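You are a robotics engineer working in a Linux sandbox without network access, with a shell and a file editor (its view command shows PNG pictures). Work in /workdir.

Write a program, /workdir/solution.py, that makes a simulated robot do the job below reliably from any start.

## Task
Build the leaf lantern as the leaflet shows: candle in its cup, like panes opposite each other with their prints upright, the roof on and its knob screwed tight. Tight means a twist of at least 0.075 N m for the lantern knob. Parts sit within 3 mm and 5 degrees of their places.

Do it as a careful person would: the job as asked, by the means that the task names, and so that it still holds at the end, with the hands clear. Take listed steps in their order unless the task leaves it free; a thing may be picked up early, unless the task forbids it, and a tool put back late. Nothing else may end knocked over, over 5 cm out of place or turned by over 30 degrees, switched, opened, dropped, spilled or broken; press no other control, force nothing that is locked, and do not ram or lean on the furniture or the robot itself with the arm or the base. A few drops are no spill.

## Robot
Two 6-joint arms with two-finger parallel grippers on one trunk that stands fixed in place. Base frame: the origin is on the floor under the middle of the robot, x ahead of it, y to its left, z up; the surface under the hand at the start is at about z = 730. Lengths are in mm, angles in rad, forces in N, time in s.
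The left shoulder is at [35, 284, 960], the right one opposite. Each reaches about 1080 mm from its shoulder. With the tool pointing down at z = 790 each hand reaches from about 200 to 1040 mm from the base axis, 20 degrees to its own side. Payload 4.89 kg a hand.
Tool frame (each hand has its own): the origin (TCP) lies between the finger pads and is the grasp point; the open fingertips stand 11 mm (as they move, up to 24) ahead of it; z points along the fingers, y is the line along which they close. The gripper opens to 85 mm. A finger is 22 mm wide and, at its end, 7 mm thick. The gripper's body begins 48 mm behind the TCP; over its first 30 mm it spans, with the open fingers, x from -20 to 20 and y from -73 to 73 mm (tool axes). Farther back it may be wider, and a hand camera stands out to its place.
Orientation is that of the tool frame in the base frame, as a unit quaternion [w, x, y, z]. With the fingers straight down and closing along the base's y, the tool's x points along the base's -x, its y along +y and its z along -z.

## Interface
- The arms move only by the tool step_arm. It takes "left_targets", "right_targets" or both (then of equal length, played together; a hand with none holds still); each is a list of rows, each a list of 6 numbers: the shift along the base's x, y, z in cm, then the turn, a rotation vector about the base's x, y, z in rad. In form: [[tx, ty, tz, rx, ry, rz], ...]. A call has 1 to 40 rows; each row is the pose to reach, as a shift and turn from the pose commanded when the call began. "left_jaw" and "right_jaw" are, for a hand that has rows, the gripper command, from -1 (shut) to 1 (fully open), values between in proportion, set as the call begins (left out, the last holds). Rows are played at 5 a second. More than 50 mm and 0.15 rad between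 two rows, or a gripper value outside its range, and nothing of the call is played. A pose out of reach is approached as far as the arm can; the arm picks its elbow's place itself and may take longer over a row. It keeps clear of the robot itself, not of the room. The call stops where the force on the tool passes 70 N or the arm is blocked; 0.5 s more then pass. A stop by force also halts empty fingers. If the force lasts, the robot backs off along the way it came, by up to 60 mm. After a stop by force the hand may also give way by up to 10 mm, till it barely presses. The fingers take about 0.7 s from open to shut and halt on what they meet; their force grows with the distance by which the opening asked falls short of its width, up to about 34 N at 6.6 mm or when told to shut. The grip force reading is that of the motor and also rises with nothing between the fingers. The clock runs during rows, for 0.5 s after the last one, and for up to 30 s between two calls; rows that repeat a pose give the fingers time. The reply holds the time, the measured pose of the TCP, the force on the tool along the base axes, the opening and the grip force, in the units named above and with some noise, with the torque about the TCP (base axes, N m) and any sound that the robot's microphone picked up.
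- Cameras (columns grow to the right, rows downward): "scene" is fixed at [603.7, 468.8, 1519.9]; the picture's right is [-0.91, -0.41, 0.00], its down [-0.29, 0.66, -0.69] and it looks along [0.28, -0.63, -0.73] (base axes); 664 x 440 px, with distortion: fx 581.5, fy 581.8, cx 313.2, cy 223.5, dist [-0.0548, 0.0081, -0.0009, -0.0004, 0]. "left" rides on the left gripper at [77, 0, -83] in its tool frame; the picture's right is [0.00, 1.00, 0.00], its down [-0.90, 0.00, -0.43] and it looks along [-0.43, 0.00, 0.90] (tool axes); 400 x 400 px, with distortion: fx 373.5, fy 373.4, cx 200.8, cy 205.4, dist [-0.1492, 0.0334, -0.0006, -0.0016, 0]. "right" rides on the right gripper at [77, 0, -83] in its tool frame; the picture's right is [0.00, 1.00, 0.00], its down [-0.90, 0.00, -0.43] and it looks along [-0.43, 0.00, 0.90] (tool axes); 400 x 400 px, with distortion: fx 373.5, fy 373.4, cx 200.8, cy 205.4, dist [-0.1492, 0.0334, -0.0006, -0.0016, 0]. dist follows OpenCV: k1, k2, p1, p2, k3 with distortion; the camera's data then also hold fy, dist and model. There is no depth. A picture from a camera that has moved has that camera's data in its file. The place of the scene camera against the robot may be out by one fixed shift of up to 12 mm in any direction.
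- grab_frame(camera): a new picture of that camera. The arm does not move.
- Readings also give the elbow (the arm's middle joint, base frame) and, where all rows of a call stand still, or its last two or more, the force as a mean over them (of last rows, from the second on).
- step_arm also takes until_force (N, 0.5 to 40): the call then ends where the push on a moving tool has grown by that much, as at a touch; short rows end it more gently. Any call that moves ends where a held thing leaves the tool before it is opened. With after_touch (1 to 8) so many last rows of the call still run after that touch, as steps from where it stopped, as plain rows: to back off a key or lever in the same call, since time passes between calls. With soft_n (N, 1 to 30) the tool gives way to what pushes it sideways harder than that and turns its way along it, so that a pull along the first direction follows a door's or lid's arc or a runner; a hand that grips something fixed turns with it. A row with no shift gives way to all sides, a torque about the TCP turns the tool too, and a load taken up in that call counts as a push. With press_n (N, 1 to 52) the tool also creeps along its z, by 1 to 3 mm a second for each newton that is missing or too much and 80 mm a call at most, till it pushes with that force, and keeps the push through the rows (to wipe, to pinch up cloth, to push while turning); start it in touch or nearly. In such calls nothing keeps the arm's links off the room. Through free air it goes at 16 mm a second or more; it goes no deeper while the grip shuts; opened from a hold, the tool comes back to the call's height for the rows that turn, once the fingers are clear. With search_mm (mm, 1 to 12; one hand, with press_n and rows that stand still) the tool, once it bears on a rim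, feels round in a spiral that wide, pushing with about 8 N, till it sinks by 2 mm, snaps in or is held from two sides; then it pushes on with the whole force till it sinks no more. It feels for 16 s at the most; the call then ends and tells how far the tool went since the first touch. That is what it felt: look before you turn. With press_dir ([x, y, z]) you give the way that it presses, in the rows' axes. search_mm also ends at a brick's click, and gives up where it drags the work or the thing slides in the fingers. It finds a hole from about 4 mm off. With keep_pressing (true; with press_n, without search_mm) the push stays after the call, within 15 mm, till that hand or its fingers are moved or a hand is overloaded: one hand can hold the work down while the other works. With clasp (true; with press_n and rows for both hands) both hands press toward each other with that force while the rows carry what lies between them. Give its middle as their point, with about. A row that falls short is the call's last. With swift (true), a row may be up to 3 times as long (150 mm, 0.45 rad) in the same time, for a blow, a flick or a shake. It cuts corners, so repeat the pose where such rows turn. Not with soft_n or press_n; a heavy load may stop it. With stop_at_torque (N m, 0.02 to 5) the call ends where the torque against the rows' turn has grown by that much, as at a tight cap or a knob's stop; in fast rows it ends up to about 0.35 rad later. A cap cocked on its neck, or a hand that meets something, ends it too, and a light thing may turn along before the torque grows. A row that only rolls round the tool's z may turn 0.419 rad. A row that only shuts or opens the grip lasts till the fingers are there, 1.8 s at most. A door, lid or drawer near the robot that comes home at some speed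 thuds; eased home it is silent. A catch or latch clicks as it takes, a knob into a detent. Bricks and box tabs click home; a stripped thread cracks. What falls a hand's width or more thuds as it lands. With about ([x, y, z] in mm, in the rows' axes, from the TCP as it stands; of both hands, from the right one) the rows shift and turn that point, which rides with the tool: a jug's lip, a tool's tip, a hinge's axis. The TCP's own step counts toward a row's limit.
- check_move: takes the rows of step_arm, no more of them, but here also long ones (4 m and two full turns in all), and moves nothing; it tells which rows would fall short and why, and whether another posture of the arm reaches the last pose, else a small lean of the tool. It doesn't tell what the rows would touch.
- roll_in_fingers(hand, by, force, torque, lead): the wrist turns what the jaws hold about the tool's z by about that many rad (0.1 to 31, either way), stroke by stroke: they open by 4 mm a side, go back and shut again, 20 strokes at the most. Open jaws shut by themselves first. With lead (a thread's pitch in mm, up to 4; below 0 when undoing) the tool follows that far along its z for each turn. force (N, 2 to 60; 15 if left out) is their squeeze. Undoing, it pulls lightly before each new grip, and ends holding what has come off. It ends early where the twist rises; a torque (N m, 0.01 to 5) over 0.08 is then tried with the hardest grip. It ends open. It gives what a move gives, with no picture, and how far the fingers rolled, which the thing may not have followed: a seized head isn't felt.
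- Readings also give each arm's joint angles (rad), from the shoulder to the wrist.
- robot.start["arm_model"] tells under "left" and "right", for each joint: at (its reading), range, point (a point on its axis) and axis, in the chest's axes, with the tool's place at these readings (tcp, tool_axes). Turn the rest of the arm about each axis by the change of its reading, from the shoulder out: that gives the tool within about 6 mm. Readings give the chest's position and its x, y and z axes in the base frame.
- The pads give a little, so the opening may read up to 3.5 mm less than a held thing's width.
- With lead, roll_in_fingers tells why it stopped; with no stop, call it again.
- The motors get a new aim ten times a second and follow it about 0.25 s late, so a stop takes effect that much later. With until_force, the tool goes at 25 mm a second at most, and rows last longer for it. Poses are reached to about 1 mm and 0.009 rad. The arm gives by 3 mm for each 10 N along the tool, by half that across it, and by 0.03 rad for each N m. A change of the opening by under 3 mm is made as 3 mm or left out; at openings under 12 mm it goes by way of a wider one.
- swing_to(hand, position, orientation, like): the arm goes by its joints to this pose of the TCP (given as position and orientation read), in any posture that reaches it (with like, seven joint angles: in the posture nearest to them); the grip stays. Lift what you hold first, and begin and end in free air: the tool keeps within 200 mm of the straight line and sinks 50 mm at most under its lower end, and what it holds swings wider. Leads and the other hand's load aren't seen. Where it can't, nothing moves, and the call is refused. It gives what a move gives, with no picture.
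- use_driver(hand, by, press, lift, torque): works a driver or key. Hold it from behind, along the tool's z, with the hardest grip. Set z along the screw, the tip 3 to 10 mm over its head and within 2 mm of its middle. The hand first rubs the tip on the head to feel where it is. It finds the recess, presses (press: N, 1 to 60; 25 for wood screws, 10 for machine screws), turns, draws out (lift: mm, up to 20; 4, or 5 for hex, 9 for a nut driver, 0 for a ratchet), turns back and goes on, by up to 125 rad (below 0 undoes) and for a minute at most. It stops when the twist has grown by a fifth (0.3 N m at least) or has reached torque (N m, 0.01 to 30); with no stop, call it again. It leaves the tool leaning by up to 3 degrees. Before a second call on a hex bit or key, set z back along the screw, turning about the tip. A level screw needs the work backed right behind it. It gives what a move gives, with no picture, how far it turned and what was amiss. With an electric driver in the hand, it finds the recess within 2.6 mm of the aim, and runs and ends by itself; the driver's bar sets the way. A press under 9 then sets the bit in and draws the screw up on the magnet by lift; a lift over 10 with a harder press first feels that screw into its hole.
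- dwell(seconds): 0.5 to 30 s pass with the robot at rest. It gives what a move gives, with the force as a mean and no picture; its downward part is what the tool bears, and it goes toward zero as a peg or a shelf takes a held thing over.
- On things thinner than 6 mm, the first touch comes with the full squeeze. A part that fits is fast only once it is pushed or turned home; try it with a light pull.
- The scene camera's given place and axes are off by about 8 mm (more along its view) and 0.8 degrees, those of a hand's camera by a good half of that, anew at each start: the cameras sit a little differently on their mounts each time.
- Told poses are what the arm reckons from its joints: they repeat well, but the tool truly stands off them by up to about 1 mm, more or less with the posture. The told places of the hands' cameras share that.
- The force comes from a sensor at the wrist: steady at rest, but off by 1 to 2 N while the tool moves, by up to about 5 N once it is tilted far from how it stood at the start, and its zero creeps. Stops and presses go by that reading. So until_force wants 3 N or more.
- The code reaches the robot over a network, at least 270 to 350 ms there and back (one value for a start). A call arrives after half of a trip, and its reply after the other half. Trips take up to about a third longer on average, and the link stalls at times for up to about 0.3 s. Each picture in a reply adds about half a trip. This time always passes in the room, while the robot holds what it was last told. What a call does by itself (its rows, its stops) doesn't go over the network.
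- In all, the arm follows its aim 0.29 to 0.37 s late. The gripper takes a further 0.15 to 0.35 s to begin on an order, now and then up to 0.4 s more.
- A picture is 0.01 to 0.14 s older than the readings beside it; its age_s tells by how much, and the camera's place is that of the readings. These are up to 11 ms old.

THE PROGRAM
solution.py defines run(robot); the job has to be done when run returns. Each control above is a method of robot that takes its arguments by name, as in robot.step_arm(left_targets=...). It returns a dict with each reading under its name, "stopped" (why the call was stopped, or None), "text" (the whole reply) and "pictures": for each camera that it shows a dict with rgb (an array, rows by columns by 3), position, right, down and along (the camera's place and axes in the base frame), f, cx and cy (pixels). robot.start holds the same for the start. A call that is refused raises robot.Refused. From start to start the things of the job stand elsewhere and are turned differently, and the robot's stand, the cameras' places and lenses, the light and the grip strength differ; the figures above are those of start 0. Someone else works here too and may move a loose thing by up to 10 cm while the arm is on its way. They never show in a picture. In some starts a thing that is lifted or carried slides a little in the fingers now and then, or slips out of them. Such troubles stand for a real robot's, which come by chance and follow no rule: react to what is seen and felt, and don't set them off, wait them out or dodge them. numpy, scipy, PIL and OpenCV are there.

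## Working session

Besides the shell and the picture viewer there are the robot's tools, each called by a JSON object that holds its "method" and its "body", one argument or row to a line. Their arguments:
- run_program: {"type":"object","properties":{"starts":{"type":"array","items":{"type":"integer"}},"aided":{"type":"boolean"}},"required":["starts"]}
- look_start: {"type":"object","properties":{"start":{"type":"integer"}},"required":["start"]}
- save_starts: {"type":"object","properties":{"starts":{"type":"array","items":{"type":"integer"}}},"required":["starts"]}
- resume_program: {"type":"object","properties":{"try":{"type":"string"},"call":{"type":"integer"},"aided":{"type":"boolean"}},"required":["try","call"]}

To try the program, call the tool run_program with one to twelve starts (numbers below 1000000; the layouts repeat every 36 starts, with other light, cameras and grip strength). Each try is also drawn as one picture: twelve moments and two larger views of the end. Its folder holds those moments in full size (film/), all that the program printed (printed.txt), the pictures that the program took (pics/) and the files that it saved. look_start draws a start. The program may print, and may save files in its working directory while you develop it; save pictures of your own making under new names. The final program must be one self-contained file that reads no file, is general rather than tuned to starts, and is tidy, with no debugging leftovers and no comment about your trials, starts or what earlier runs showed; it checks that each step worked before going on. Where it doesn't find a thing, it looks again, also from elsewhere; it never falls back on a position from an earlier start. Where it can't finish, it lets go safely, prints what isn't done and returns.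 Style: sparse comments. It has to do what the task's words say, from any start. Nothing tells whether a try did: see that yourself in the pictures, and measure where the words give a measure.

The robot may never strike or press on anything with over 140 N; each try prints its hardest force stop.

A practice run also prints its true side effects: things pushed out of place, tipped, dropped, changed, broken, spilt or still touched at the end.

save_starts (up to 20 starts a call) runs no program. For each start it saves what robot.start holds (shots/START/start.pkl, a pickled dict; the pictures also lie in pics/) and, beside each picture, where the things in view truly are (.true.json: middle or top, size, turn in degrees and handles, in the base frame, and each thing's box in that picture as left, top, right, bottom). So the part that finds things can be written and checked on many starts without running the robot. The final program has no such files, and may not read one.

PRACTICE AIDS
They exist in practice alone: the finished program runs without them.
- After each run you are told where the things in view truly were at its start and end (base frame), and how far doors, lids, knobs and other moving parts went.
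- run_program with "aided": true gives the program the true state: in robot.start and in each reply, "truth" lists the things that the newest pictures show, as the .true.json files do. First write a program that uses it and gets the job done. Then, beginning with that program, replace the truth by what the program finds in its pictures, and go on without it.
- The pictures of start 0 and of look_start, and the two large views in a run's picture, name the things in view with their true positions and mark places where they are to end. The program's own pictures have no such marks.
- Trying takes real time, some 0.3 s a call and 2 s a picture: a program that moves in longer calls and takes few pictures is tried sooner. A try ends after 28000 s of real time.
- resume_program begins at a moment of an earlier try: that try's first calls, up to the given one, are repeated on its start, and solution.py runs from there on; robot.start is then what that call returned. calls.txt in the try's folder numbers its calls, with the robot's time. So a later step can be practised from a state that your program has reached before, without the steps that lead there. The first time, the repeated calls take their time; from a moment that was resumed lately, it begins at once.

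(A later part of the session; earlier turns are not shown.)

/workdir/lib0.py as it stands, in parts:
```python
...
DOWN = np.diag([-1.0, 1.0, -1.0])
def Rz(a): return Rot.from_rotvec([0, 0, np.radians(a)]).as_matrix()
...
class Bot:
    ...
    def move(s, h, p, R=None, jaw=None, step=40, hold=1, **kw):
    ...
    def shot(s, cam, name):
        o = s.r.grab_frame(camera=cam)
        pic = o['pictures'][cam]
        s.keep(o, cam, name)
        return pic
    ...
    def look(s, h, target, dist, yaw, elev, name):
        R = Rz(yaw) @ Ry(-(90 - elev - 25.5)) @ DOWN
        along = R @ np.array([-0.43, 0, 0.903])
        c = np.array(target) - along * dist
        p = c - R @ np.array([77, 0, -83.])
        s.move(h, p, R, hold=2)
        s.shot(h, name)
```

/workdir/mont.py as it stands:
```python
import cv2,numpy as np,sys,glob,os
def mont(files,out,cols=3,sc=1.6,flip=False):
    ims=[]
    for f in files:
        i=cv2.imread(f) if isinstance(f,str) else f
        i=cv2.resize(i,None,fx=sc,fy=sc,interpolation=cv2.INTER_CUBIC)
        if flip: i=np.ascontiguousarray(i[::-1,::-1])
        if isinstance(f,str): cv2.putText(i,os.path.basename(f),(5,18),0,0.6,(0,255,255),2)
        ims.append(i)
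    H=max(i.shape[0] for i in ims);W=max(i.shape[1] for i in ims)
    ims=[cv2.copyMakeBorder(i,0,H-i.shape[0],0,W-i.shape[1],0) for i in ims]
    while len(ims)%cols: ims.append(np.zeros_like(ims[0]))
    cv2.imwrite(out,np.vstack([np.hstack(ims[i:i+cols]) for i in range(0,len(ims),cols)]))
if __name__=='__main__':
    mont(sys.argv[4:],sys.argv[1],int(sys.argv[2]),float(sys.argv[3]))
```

View /workdir/v/a.png

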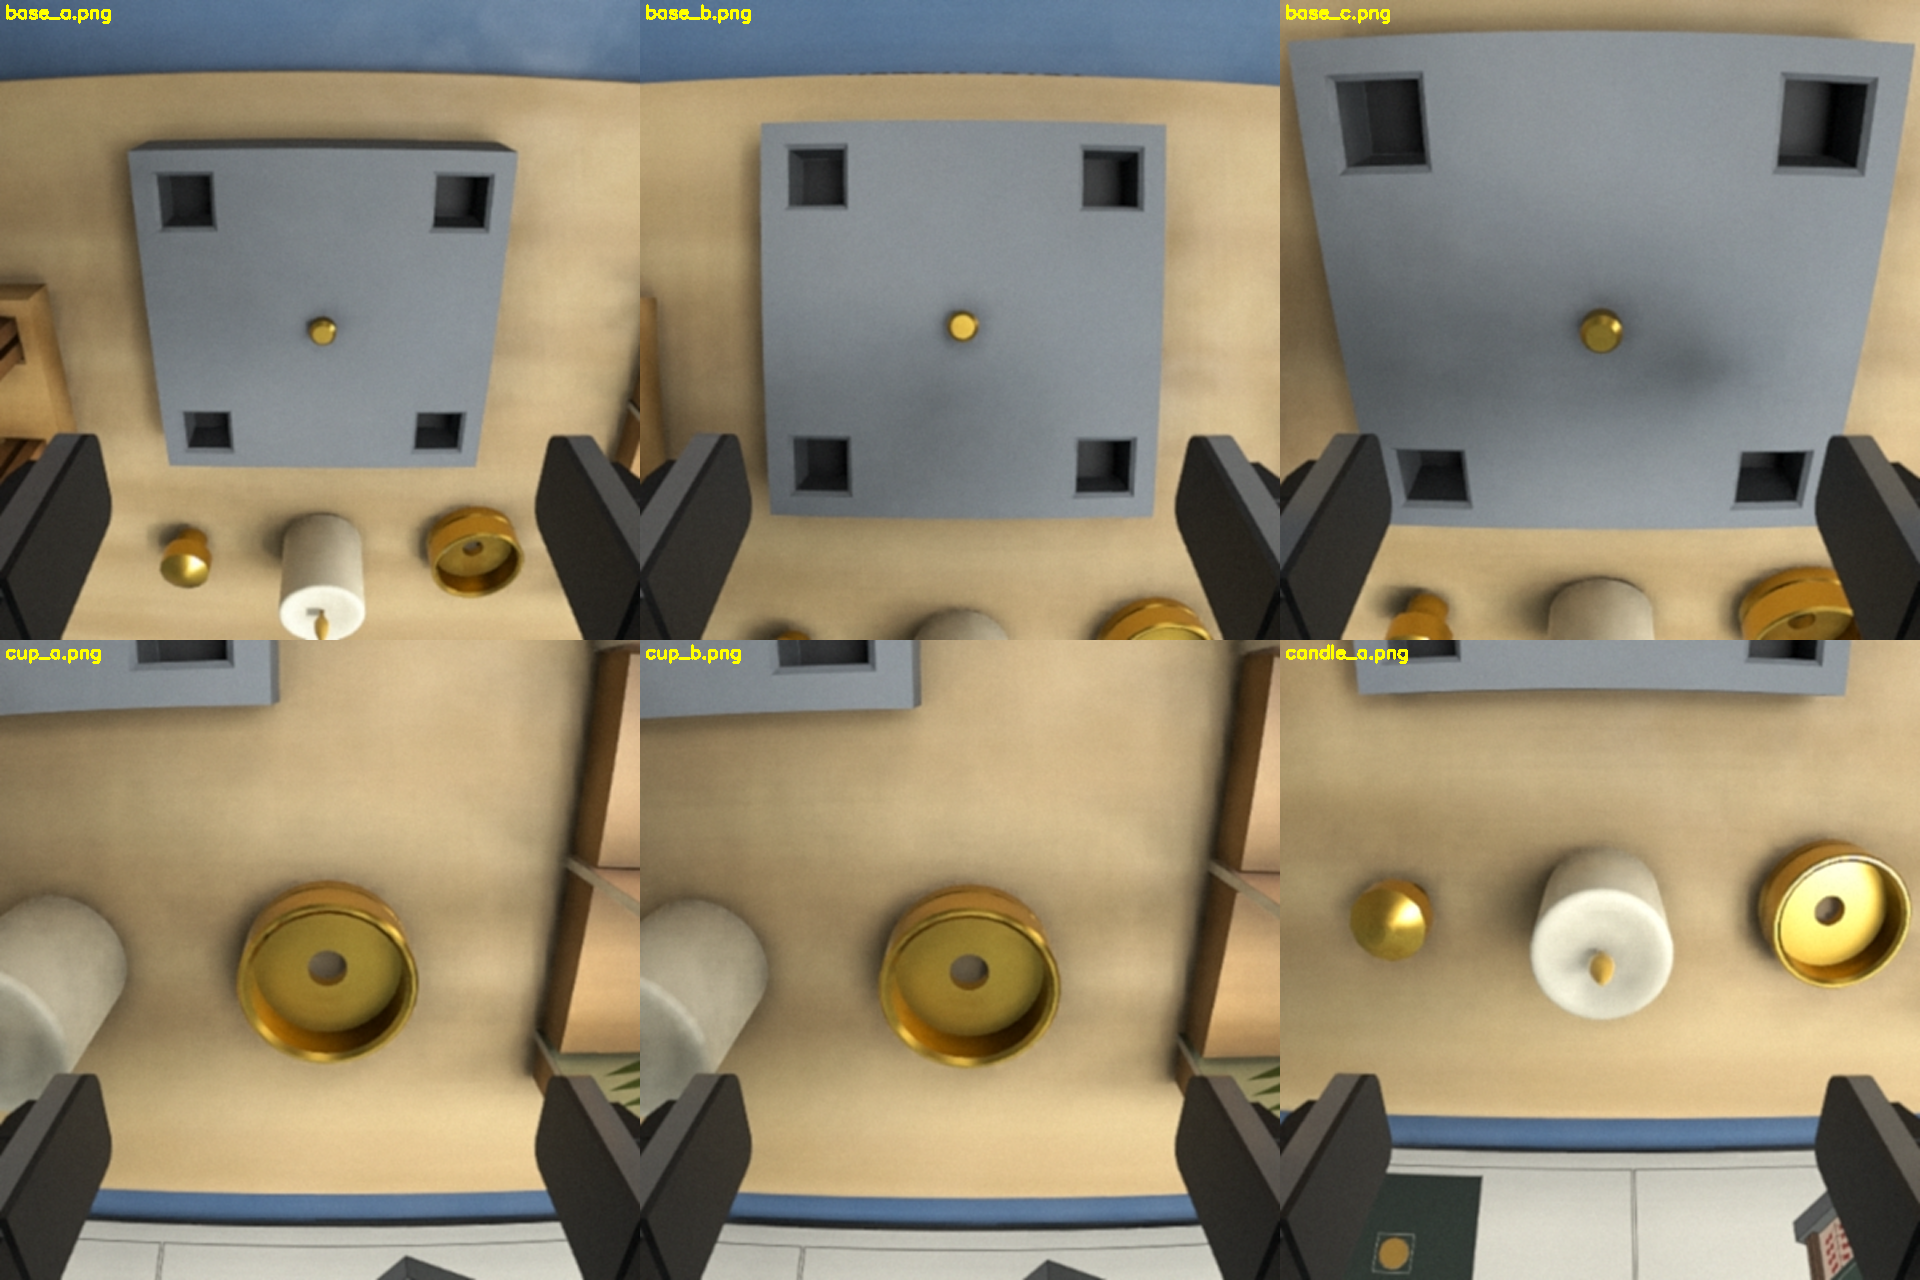

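View /workdir/v/b.png

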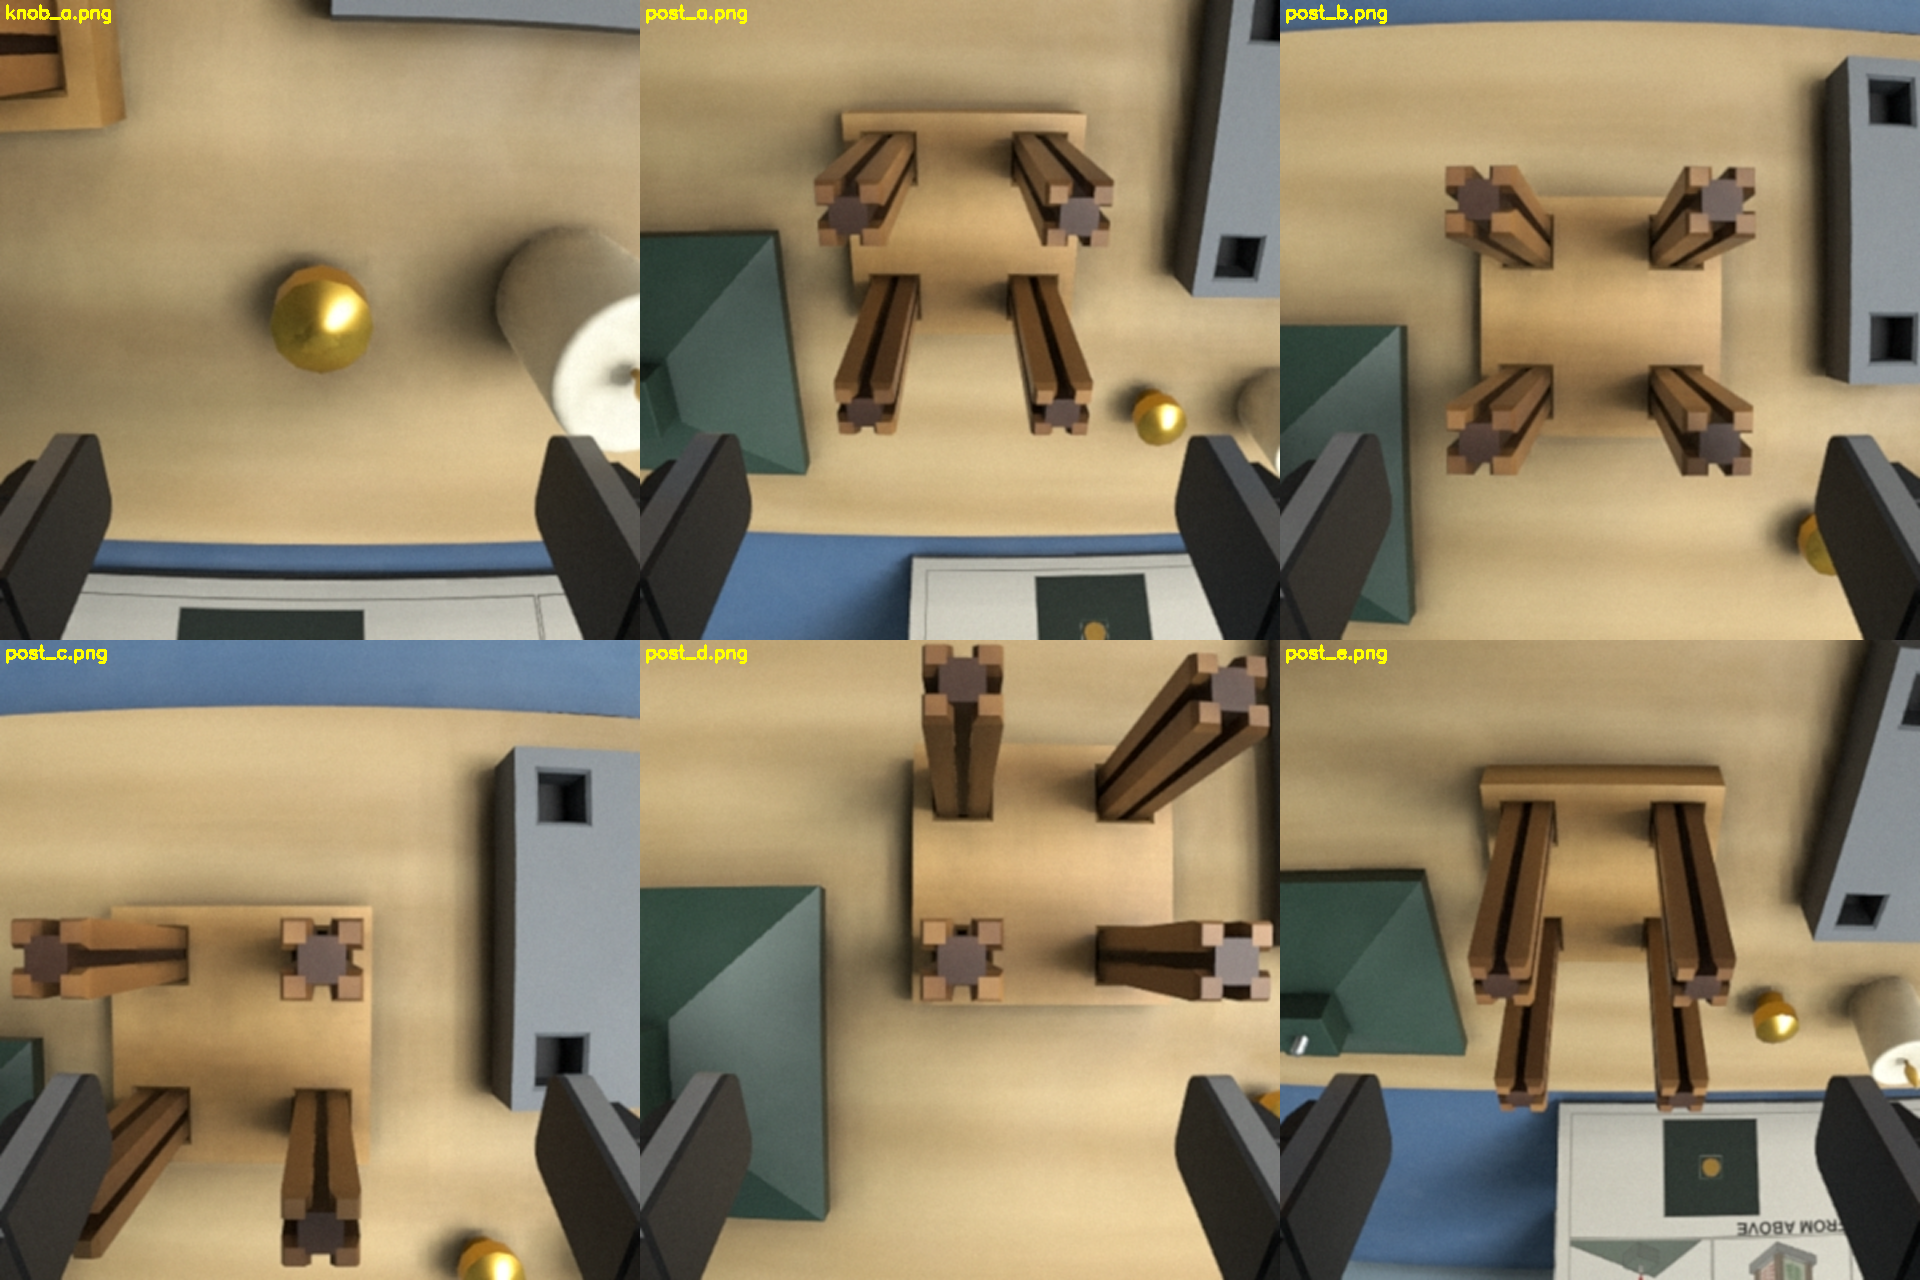

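View /workdir/v/c.png

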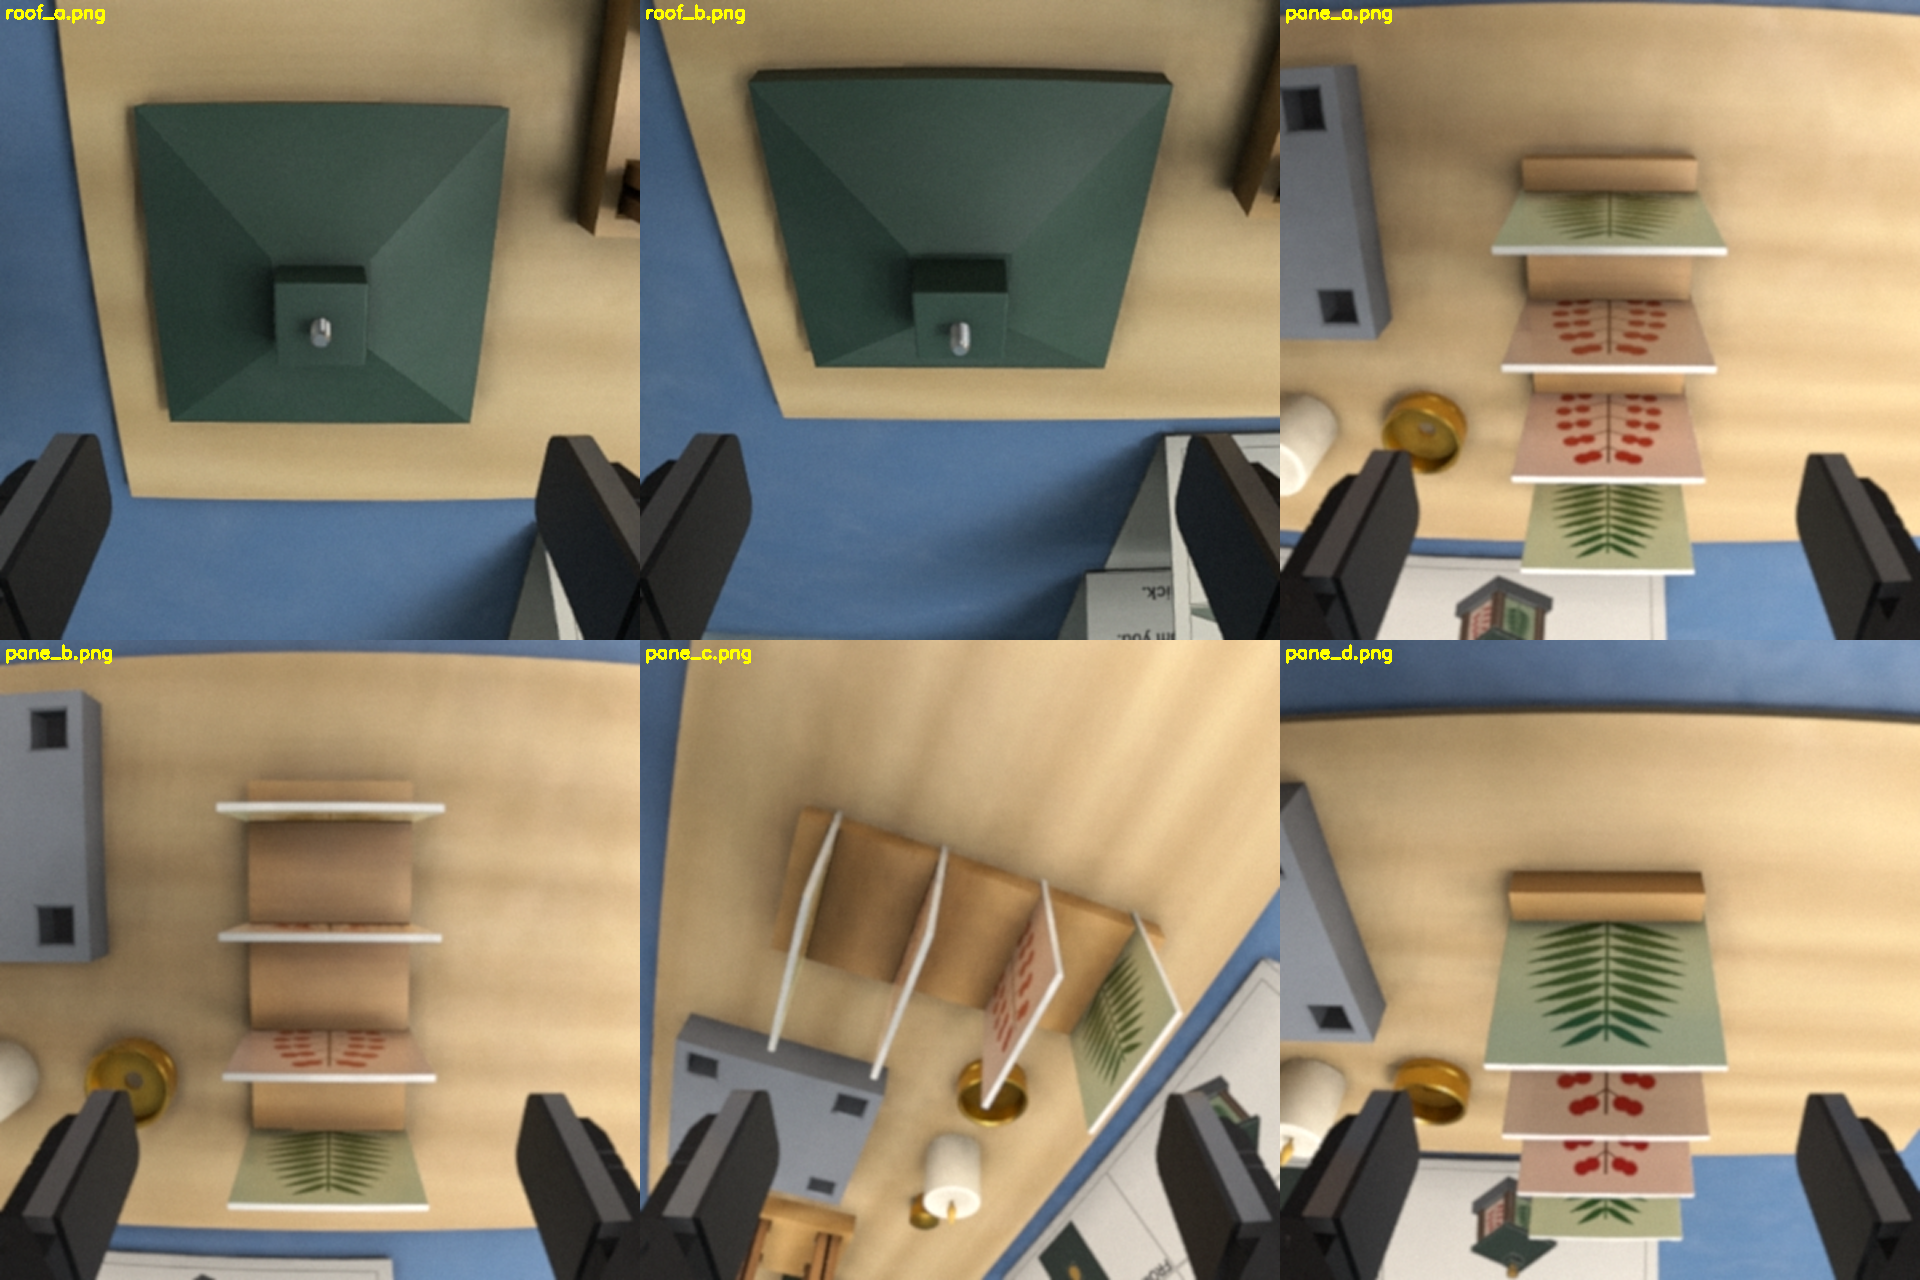

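```bash
cd /workdir; cat > geo.py <<'E'
import numpy as np, cv2, pickle
from scipy.spatial.transform import Rotation as Rot
from scipy.optimize import least_squares
from scipy.ndimage import map_coordinates, gaussian_filter
def q2R(q): return Rot.from_quat([q[1], q[2], q[3], q[0]]).as_matrix()
class View:
    def __init__(s, pic, cal=None):
        s.pic=pic; s.rgb=pic['rgb']
        M=np.array([pic['right'],pic['down'],pic['along']],float).T
        u,_,vt=np.linalg.svd(M); s.R0=u@vt; s.p0=np.array(pic['position'],float)
        s.f=np.array([pic['f'],pic.get('fy',pic['f'])]); s.c=np.array([pic['cx'],pic['cy']]); s.d=np.array(pic.get('dist',np.zeros(5)),float)
        s.set(np.zeros(6) if cal is None else cal)
        s.img=cv2.GaussianBlur(s.rgb.astype(np.float32),(0,0),0.7)
    def set(s,cal):
        s.p=s.p0+s.R0@cal[:3]; s.R=s.R0@Rot.from_rotvec(cal[3:6]).as_matrix()
    def proj(s,P):
        c=(np.asarray(P,float)-s.p)@s.R
        x,y=c[...,0]/c[...,2],c[...,1]/c[...,2]
        k1,k2,p1,p2,k3=s.d; r=x*x+y*y; g=1+r*(k1+r*(k2+r*k3))
        return np.stack([x*g+2*p1*x*y+p2*(r+2*x*x), y*g+p1*(r+2*y*y)+2*p2*x*y],-1)*s.f+s.c
    def ray(s,uv):
        K=np.array([[s.f[0],0,s.c[0]],[0,s.f[1],s.c[1]],[0,0,1]])
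        n=cv2.undistortPointsIter(np.array(uv,float).reshape(-1,1,2),K,s.d,None,None,(3,30,1e-9)).reshape(-1,2)
        return np.c_[n,np.ones(len(n))]@s.R.T
    def onz(s,uv,z):
        r=s.ray(uv); return s.p+r*((z-s.p[2])/r[:,2])[:,None]
    def onplane(s,uv,ax,z):
        r=s.ray(uv); return s.p+r*((z-s.p[ax])/r[:,ax])[:,None]
    def ortho(s,c,z,half,res=0.2):
        g=np.arange(-half,half+1e-6,res)
        X,Y=np.meshgrid(c[0]+g,c[1]+g,indexing='ij')
        uv=s.proj(np.stack([X,Y,np.full_like(X,z)],-1)).astype(np.float32)
        return cv2.remap(s.rgb,uv[...,0],uv[...,1],cv2.INTER_CUBIC)
def load(f,cal=None):
    o=pickle.load(open(f,'rb')); cam=list(o['pictures'])[0]
    v=View(o['pictures'][cam],cal); v.o=o; return v
def grid(im,half,res,step=5):
    im=im.copy()
    for k in np.arange(-(half//step)*step,half+.1,step):
        i=int(round((k+half)/res)); col=(255,0,0) if k==0 else (0,255,255)
        for a in range(0,im.shape[0],4):
            if i<im.shape[0]: im[i,a]=col; im[a,i]=col
    return im
def show(ims,out='v/a.png',cols=3):
    H=max(i.shape[0] for i in ims);W=max(i.shape[1] for i in ims)
    ims=[cv2.copyMakeBorder(np.ascontiguousarray(i),0,H-i.shape[0],0,W-i.shape[1],0) for i in ims]
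    while len(ims)%cols: ims.append(np.zeros_like(ims[0]))
    cv2.imwrite(out,np.vstack([np.hstack(ims[i:i+cols]) for i in range(0,len(ims),cols)])[...,::-1])
E
python3 - <<'E'
from geo import *
d='runs/004_start0/'
o=pickle.load(open(d+'base_a.pkl','rb')); print(o.keys()); print(o['truth'])
p=o['pictures']['right']; print({k:v for k,v in p.items() if k!='rgb'})
ims=[]
for n in ['base_a','base_b','base_c']:
    v=load(d+n+'.pkl'); ims.append(grid(v.ortho((742,-75),767,75,0.25),75,0.25,10))
show(ims)
E
```

```text
dict_keys(['stopped', 'text', 'taken', 'truth', 'pictures'])
[{'name': 'lantern cup', 'centre': [877.0, 3.0, 751.0], 'size': [47.0, 47.0, 20.0], 'yaw': -90.0, 'tilt': 0, 'foot_top_z': [741.0, 761.0]}, {'name': 'battery candle', 'centre': [877.0, -75.0, 772.0], 'size': [40.0, 40.0, 63.0], 'yaw': -90.0, 'tilt': 0, 'foot_top_z': [741.0, 804.0]}, {'name': 'grooved post', 'centre': [752.0, -210.0, 796.0], 'size': [18.0, 18.0, 110.0], 'yaw': -90.0, 'tilt': 0, 'foot_top_z': [741.0, 851.0]}, {'name': 'grooved post', 'centre': [752.0, -270.0, 796.0], 'size': [18.0, 18.0, 110.0], 'yaw': -90.0, 'tilt': 0, 'foot_top_z': [741.0, 851.0]}, {'name': 'grooved post', 'centre': [812.0, -210.0, 796.0], 'size': [18.0, 18.0, 110.0], 'yaw': -90.0, 'tilt': 0, 'foot_top_z': [741.0, 851.0]}, {'name': 'grooved post', 'centre': [812.0, -270.0, 796.0], 'size': [18.0, 18.0, 110.0], 'yaw': -90.0, 'tilt': 0, 'foot_top_z': [741.0, 851.0]}, {'name': 'fern pane', 'centre': [738.0, 110.0, 785.0], 'size': [85.0, 3.0, 88.0], 'yaw': -90.0, 'tilt': 2, 'foot_top_z': [741.0, 829.0]}, {'name': 'fern pane', 'centre': [902.0, 110.0, 785.0], 'size': [85.0, 3.0, 88.0], 'yaw': -90.0, 'tilt': 0, 'foot_top_z': [741.0, 829.0]}, {'name': 'berry pane', 'centre': [790.0, 110.0, 785.0], 'size': [85.0, 3.0, 88.0],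 'yaw': -90.0, 'tilt': 2, 'foot_top_z': [741.0, 829.0]}, {'name': 'berry pane', 'centre': [846.0, 110.0, 785.0], 'size': [85.0, 3.0, 88.0], 'yaw': -90.0, 'tilt': 2, 'foot_top_z': [741.0, 829.0]}, {'name': 'lantern roof', 'centre': [852.0, -390.0, 772.0], 'size': [132.0, 132.0, 62.0], 'yaw': -90.0, 'tilt': 0, 'foot_top_z': [741.0, 803.0]}, {'name': 'lantern knob', 'centre': [877.0, -143.0, 755.0], 'size': [25.0, 25.0, 28.0], 'yaw': -90.0, 'tilt': 0, 'foot_top_z': [741.0, 769.0]}, {'name': 'slate lantern base', 'centre': [742.0, -75.0, 757.0], 'size': [132.0, 132.0, 32.0], 'yaw': -90.0, 'tilt': 0, 'foot_top_z': [741.0, 773.0]}, {'name': 'lantern board', 'centre': [812.0, -75.0, 744.0], 'size': [820.0, 320.0, 29.0], 'yaw': -90.0, 'tilt': 0, 'foot_top_z': [730.0, 759.0]}, {'name': 'lantern leaflet', 'centre': [1093.0, -61.0, 863.0], 'size': [420.0, 193.0, 265.0], 'yaw': -90.0, 'tilt': 0, 'foot_top_z': [730.0, 995.0]}]
{'position': array([643.9, -74.3, 972.8]), 'right': array([1.3e-03, 1.0e+00, 3.0e-04]), 'down': array([ 0.9031, -0.0013,  0.4296]), 'along': array([ 4.296e-01, -2.000e-04, -9.031e-01]), 'f': 373.5, 'cx': 200.8, 'cy': 205.4, 'fy': 373.4, 'dist': array([-0.1492,  0.0334, -0.0006, -0.0016,  0.    ]), 'model': 'radial', 'age_s': 0.018}
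```

View /workdir/v/a.png

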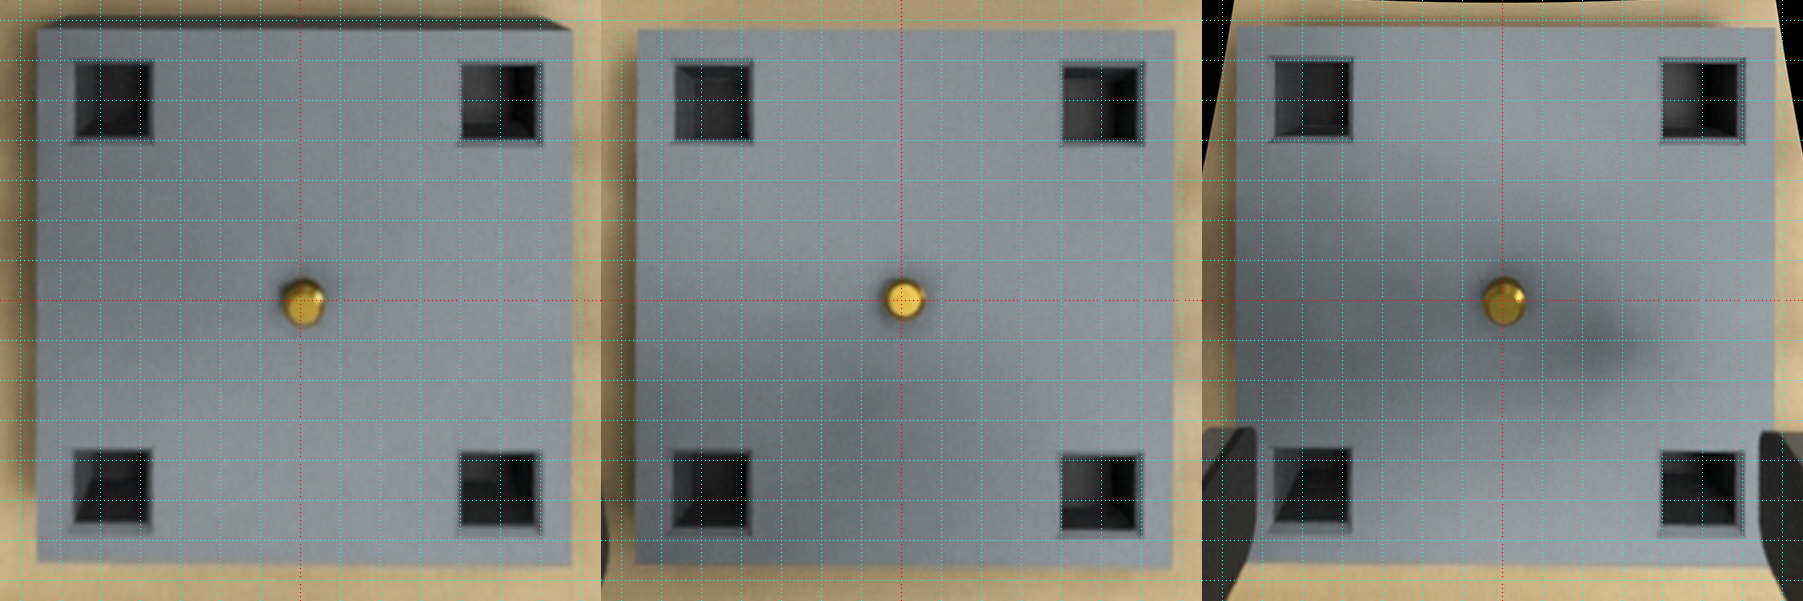

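```bash
cd /workdir; cat lib0.py > solution.py; cat >> solution.py <<'E'
def run(robot):
    b = Bot(robot)
    b.move('right', [560,-100,950], DOWN)
    L=lambda *a: b.look('left',*a)
    L([560,-100,1040], 420, -90, 5, 'g_a')
    b.move('right', [560,-100,950], Rz(90)@DOWN)
    b.shot('left','g_b')
    b.move('right', [560,-100,950], Rz(90)@DOWN, jaw=-0.2, hold=4)
    b.shot('left','g_c'); b.shot('right','self40')
    b.move('right', [560,-100,950], Rz(90)@DOWN, jaw=-1, hold=4)
    b.shot('left','g_d'); b.shot('right','self0')
    L([560,-100,970], 300, -90, 0, 'g_e')
    b.move('right', [560,-100,950], DOWN, jaw=-0.2)
    b.shot('left','g_f')
    def fetch(p, jaw, name, R=DOWN):
        p=np.array(p,float)
        b.move('right', [p[0],p[1],950], R, jaw=jaw)
        b.move('right', p, R, hold=2)
        b.shot('right',name+'_pre')
        b.move('right', p, R, jaw=-1, hold=5)
        b.move('right', [p[0],p[1],950], R)
        b.shot('right',name+'_held')
        b.move('right', [560,-100,1000], R, hold=2)
        L([560,-100,960], 300, -90, 0, name+'_side')
        L([560,-100,960], 300, -90, -20, name+'_below')
        b.move('right', [p[0],p[1],950], R)
        b.move('right', p+[0,0,20], R)
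        b.move('right', p+[0,0,0.5], R, step=5)
        b.move('right', p+[0,0,0.5], R, jaw=jaw, hold=5)
        b.move('right', [p[0],p[1],950], R)
    fetch([852,-390,795], 0.2, 'roof')
    fetch([752,-210,840], -0.1, 'post')
    fetch([877,-143,766], 0.1, 'knob')
E
```

```text
(no output)
```

{"method": "run_program", "body": {
  "starts": [0],
  "aided": true
}}

```text
start 0: the program ran to its end; ended at 113 s after 63 calls; force stops 0; side effects: none; picture: runs/005_start0/film.png
truly, at the start (base frame, mm): lantern cup middle [877.0, 3.0, 751.0], turned -90.0 degrees; battery candle middle [877.0, -75.0, 772.0], turned -90.0 degrees; grooved post middle [752.0, -210.0, 796.0], turned -90.0 degrees; grooved post middle [752.0, -270.0, 796.0], turned -90.0 degrees; grooved post middle [812.0, -210.0, 796.0], turned -90.0 degrees; grooved post middle [812.0, -270.0, 796.0], turned -90.0 degrees; fern pane middle [738.0, 110.0, 785.0], turned -90.0 degrees; fern pane middle [902.0, 110.0, 785.0], turned -90.0 degrees; berry pane middle [790.0, 110.0, 785.0], turned -90.0 degrees; berry pane middle [846.0, 110.0, 785.0], turned -90.0 degrees; lantern roof middle [852.0, -390.0, 772.0], turned -90.0 degrees; lantern knob middle [877.0, -143.0, 755.0], turned -90.0 degrees; slate lantern base middle [742.0, -75.0, 757.0], turned -90.0 degrees; lantern board middle [812.0, -75.0, 744.0], turned -90.0 degrees
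truly, at the end (base frame, mm): lantern cup middle [877.0, 3.0, 751.0], turned -90.0 degrees; battery candle middle [877.0, -75.0, 772.0], turned -90.0 degrees; grooved post middle [751.0, -210.0, 796.0], turned -90.0 degrees; grooved post middle [752.0, -270.0, 796.0], turned -90.0 degrees; grooved post middle [812.0, -210.0, 796.0], turned -90.0 degrees; grooved post middle [812.0, -270.0, 796.0], turned -90.0 degrees; fern pane middle [739.0, 110.0, 785.0], turned -90.0 degrees; fern pane middle [902.0, 110.0, 785.0], turned -90.0 degrees; berry pane middle [790.0, 110.0, 785.0], turned -90.0 degrees; berry pane middle [846.0, 110.0, 785.0], turned -90.0 degrees; lantern roof middle [851.0, -390.0, 772.0], turned -90.0 degrees; lantern knob middle [878.0, -143.0, 755.0], turned -96.0 degrees; lantern board middle [812.0, -75.0, 744.0], turned -90.0 degrees; slate lantern base middle [742.0, -75.0, 757.0], turned -90.0 degrees; lantern leaflet middle [1093.0, -61.0, 863.0], turned -90.0 degrees; swag leaflet middle [1289.0, -75.0, 863.0], turned -90.0 degrees
0.1, -0.2] [0.01, -0.04, 0.0] 17.9 33.9 None [] 63.6
move right [ 752. -210.  950.] -> [751.6, -210.4, 950.3] [0.1, 0.4, -0.1] [-0.07, 0.0, -0.01] 17.9 34.3 None [] 65.3
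move right [ 560 -100 1000] -> [559.7, -100.5, 1000.2] [-0.1, 0.8, 0.2] [-0.1, -0.02, 0.0] 17.9 34.1 None [] 68.3
move left [560.  92. 994.] -> [559.4, 92.0, 994.3] [4.1, 5.1, 1.5] [-0.14, 0.21, -0.5] 85.1 0.1 None [] 70.3
move left [560.   92.  926.2] -> [560.0, 92.0, 926.3] [5.6, 6.6, 2.9] [0.25, 0.0, -0.73] 85.1 0.0 None [] 72.7
move right [ 752. -210.  950.] -> [752.1, -210.2, 949.9] [-0.2, 0.4, 0.2] [-0.07, -0.03, 0.0] 17.9 33.2 None [] 75.5
move right [ 752. -210.  860.] -> [751.7, -210.1, 860.4] [-0.1, 0.4, -0.3] [-0.06, -0.02, 0.01] 17.9 34.4 None [] 77.2
move right [ 752.  -210.   840.5] -> [752.1, -210.2, 840.4] [-0.1, 0.6, 0.5] [-0.08, -0.03, 0.0] 17.9 33.7 None [] 79.2
move right [ 752.  -210.   840.5] -> [752.0, -210.2, 840.5] [-0.2, 0.6, 0.5] [-0.1, -0.04, 0.01] 38.1 0.0 None [] 81.9
move right [ 752. -210.  950.] -> [752.0, -210.3, 950.3] [0.2, 0.0, -0.6] [-0.01, 0.01, -0.01] 38.1 0.1 None [] 83.6
move right [ 877. -143.  950.] -> [876.9, -143.0, 949.8] [-0.2, 0.3, 0.3] [-0.04, -0.05, 0.0] 47.4 0.0 None [] 85.5
move right [ 877. -143.  766.] -> [876.7, -143.4, 766.3] [-0.4, 0.5, 0.2] [-0.07, -0.08, 0.01] 47.4 0.1 None [] 87.9
move right [ 877. -143.  766.] -> [876.7, -143.4, 766.4] [-0.3, 0.6, 0.5] [-0.09, -0.06, 0.01] 25.0 33.8 None [] 91.1
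move right [ 877. -143.  950.] -> [877.0, -143.2, 950.5] [0.2, 0.0, -0.4] [-0.02, 0.03, -0.01] 24.3 34.0 None [] 93.2
move right [ 560 -100 1000] -> [559.9, -100.3, 999.9] [0.1, 0.0, -0.7] [-0.01, 0.02, 0.0] 24.3 34.2 None [] 96.8
move left [560.  92. 994.] -> [559.9, 91.6, 993.7] [3.9, 4.7, 2.1] [-0.07, 0.18, -0.42] 85.1 0.0 None [] 98.8
move left [560.   92.  926.2] -> [559.5, 91.6, 926.6] [5.5, 6.2, 3.0] [0.26, 0.02, -0.74] 85.1 0.1 None [] 101.2
move right [ 877. -143.  950.] -> [877.3, -143.6, 949.5] [-0.4, 0.3, -0.9] [-0.06, -0.04, -0.01] 24.3 33.9 None [] 104.6
move right [ 877. -143.  786.] -> [877.3, -143.5, 786.1] [0.1, 0.7, -0.2] [-0.1, 0.01, 0.0] 24.3 33.9 None [] 106.7
move right [ 877.  -143.   766.5] -> [877.6, -143.6, 766.9] [-0.2, 0.7, -0.2] [-0.1, -0.02, 0.0] 24.3 34.0 None [] 108.7
move right [ 877.  -143.   766.5] -> [877.6, -143.6, 766.9] [-0.2, 0.7, 0.3] [-0.12, -0.02, -0.01] 47.4 0.2 None [] 111.2
move right [ 877. -143.  950.] -> [877.1, -143.0, 950.6] [-0.2, 0.2, 0.1] [-0.02, -0.05, -0.01] 47.4 0.1 None [] 113.3
```

```bash
cd /workdir; d=runs/005_start0; python3 - <<'E'
from mont import mont
d='runs/005_start0/'
mont([d+f'g_{c}.png' for c in 'abcdef'],'v/a.png',3,1.5,True)
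mont([d+f'{a}_{c}.png' for c in ['side','below'] for a in ['roof','post','knob']],'v/b.png',3,1.5,True)
mont([d+f'{a}_held.png' for a in ['roof','post','knob']]+[d+'self40.png',d+'self0.png',d+'post_pre.png'],'v/c.png',3,1.5)
E
grep -n -A14 SHORT $d/printed.txt | grep -E "reach|clear"; grep ^move $d/printed.txt | head -24 | cut -c1-150
```

```text
move right [ 560 -100  950] -> [560.1, -100.0, 950.0] [-0.1, 0.2, 0.1] [-0.01, -0.03, 0.0] 85.1 0.0 None [] 2.2
move left [ 560.   207.8 1101.1] -> [560.4, 208.5, 1101.6] [3.1, 5.1, 2.1] [-0.14, 0.18, -0.35] 85.1 0.0 None [] 6.3
move right [ 560 -100  950] -> [560.3, -100.2, 950.3] [-0.6, 0.1, -0.2] [-0.02, -0.08, 0.0] 85.1 0.0 None [] 10.6
move right [ 560 -100  950] -> [560.3, -100.2, 950.3] [-0.7, 0.3, 0.0] [-0.05, -0.11, -0.01] 33.9 0.0 None [] 13.6
move right [ 560 -100  950] -> [560.3, -100.2, 950.3] [-0.6, 0.2, -0.1] [-0.04, -0.09, -0.01] 0.0 25.9 None [] 17.1
move left [ 560.   92. 1004.] -> [559.4, 91.7, 1004.1] [3.3, 6.2, 2.3] [-0.11, 0.18, -0.34] 85.1 0.0 None [] 20.2
move right [ 560 -100  950] -> [560.3, -100.2, 950.5] [0.7, 0.1, 0.7] [-0.02, 0.09, 0.01] 33.9 0.1 None [] 24.5
move right [ 852. -390.  950.] -> [852.1, -390.5, 949.6] [-0.3, 0.6, 0.0] [-0.09, -0.04, 0.0] 50.9 0.0 None [] 28.3
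move right [ 852. -390.  795.] -> [852.3, -390.3, 794.9] [0.0, 0.3, 0.1] [-0.05, -0.01, 0.0] 50.9 0.1 None [] 30.4
move right [ 852. -390.  795.] -> [852.5, -390.2, 798.0] [-2.0, 0.0, 7.1] [0.03, 0.2, 0.0] 30.1 33.1 None [] 33.6
move right [ 852. -390.  950.] -> [851.7, -389.9, 950.7] [0.2, 0.6, -1.6] [-0.1, 0.03, -0.01] 30.1 34.2 None [] 35.6
move right [ 560 -100 1000] -> [560.3, -100.1, 1000.0] [-0.2, 0.0, -1.5] [0.0, -0.03, -0.01] 30.1 33.3 None [] 39.6
move left [560.  92. 994.] -> [559.4, 91.6, 994.1] [3.4, 5.2, 2.0] [-0.09, 0.15, -0.39] 85.1 0.1 None [] 41.1
move left [560.   92.  926.2] -> [560.3, 91.6, 926.2] [4.8, 6.7, 2.5] [0.2, 0.01, -0.63] 85.1 0.1 None [] 43.5
move right [ 852. -390.  950.] -> [851.8, -390.5, 949.8] [-0.8, 0.5, -1.5] [-0.09, -0.12, 0.01] 30.1 34.0 None [] 47.4
move right [ 852. -390.  815.] -> [851.9, -390.4, 815.0] [-0.2, 0.6, -1.4] [-0.09, -0.06, 0.0] 30.1 33.5 None [] 49.3
move right [ 852.  -390.   795.5] -> [851.8, -390.4, 797.8] [-2.2, 1.0, 4.5] [-0.11, -0.28, 0.01] 30.1 33.4 None [] 51.2
move right [ 852.  -390.   795.5] -> [851.6, -390.4, 797.9] [-0.3, 0.2, 0.6] [-0.02, -0.05, 0.01] 51.2 0.1 None [] 54.2
move right [ 852. -390.  950.] -> [851.8, -390.1, 950.4] [-0.4, 1.1, -0.6] [-0.16, -0.07, 0.0] 51.2 0.1 None [] 56.1
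move right [ 752. -210.  950.] -> [751.8, -210.4, 949.9] [-0.2, -0.1, 0.2] [0.01, -0.04, 0.01] 38.4 0.0 None [] 58.4
move right [ 752. -210.  840.] -> [751.8, -210.2, 840.3] [-0.2, 0.0, -0.2] [-0.02, -0.04, 0.0] 38.4 0.0 None [] 60.3
move right [ 752. -210.  840.] -> [751.7, -210.2, 840.4] [-0.2, -0.1, -0.2] [0.01, -0.04, 0.0] 17.9 33.9 None [] 63.6
move right [ 752. -210.  950.] -> [751.6, -210.4, 950.3] [0.1, 0.4, -0.1] [-0.07, 0.0, -0.01] 17.9 34.3 None [] 65.3
move right [ 560 -100 1000] -> [559.7, -100.5, 1000.2] [-0.1, 0.8, 0.2] [-0.1, -0.02, 0.0] 17.9 34.1 None [] 68.3
```

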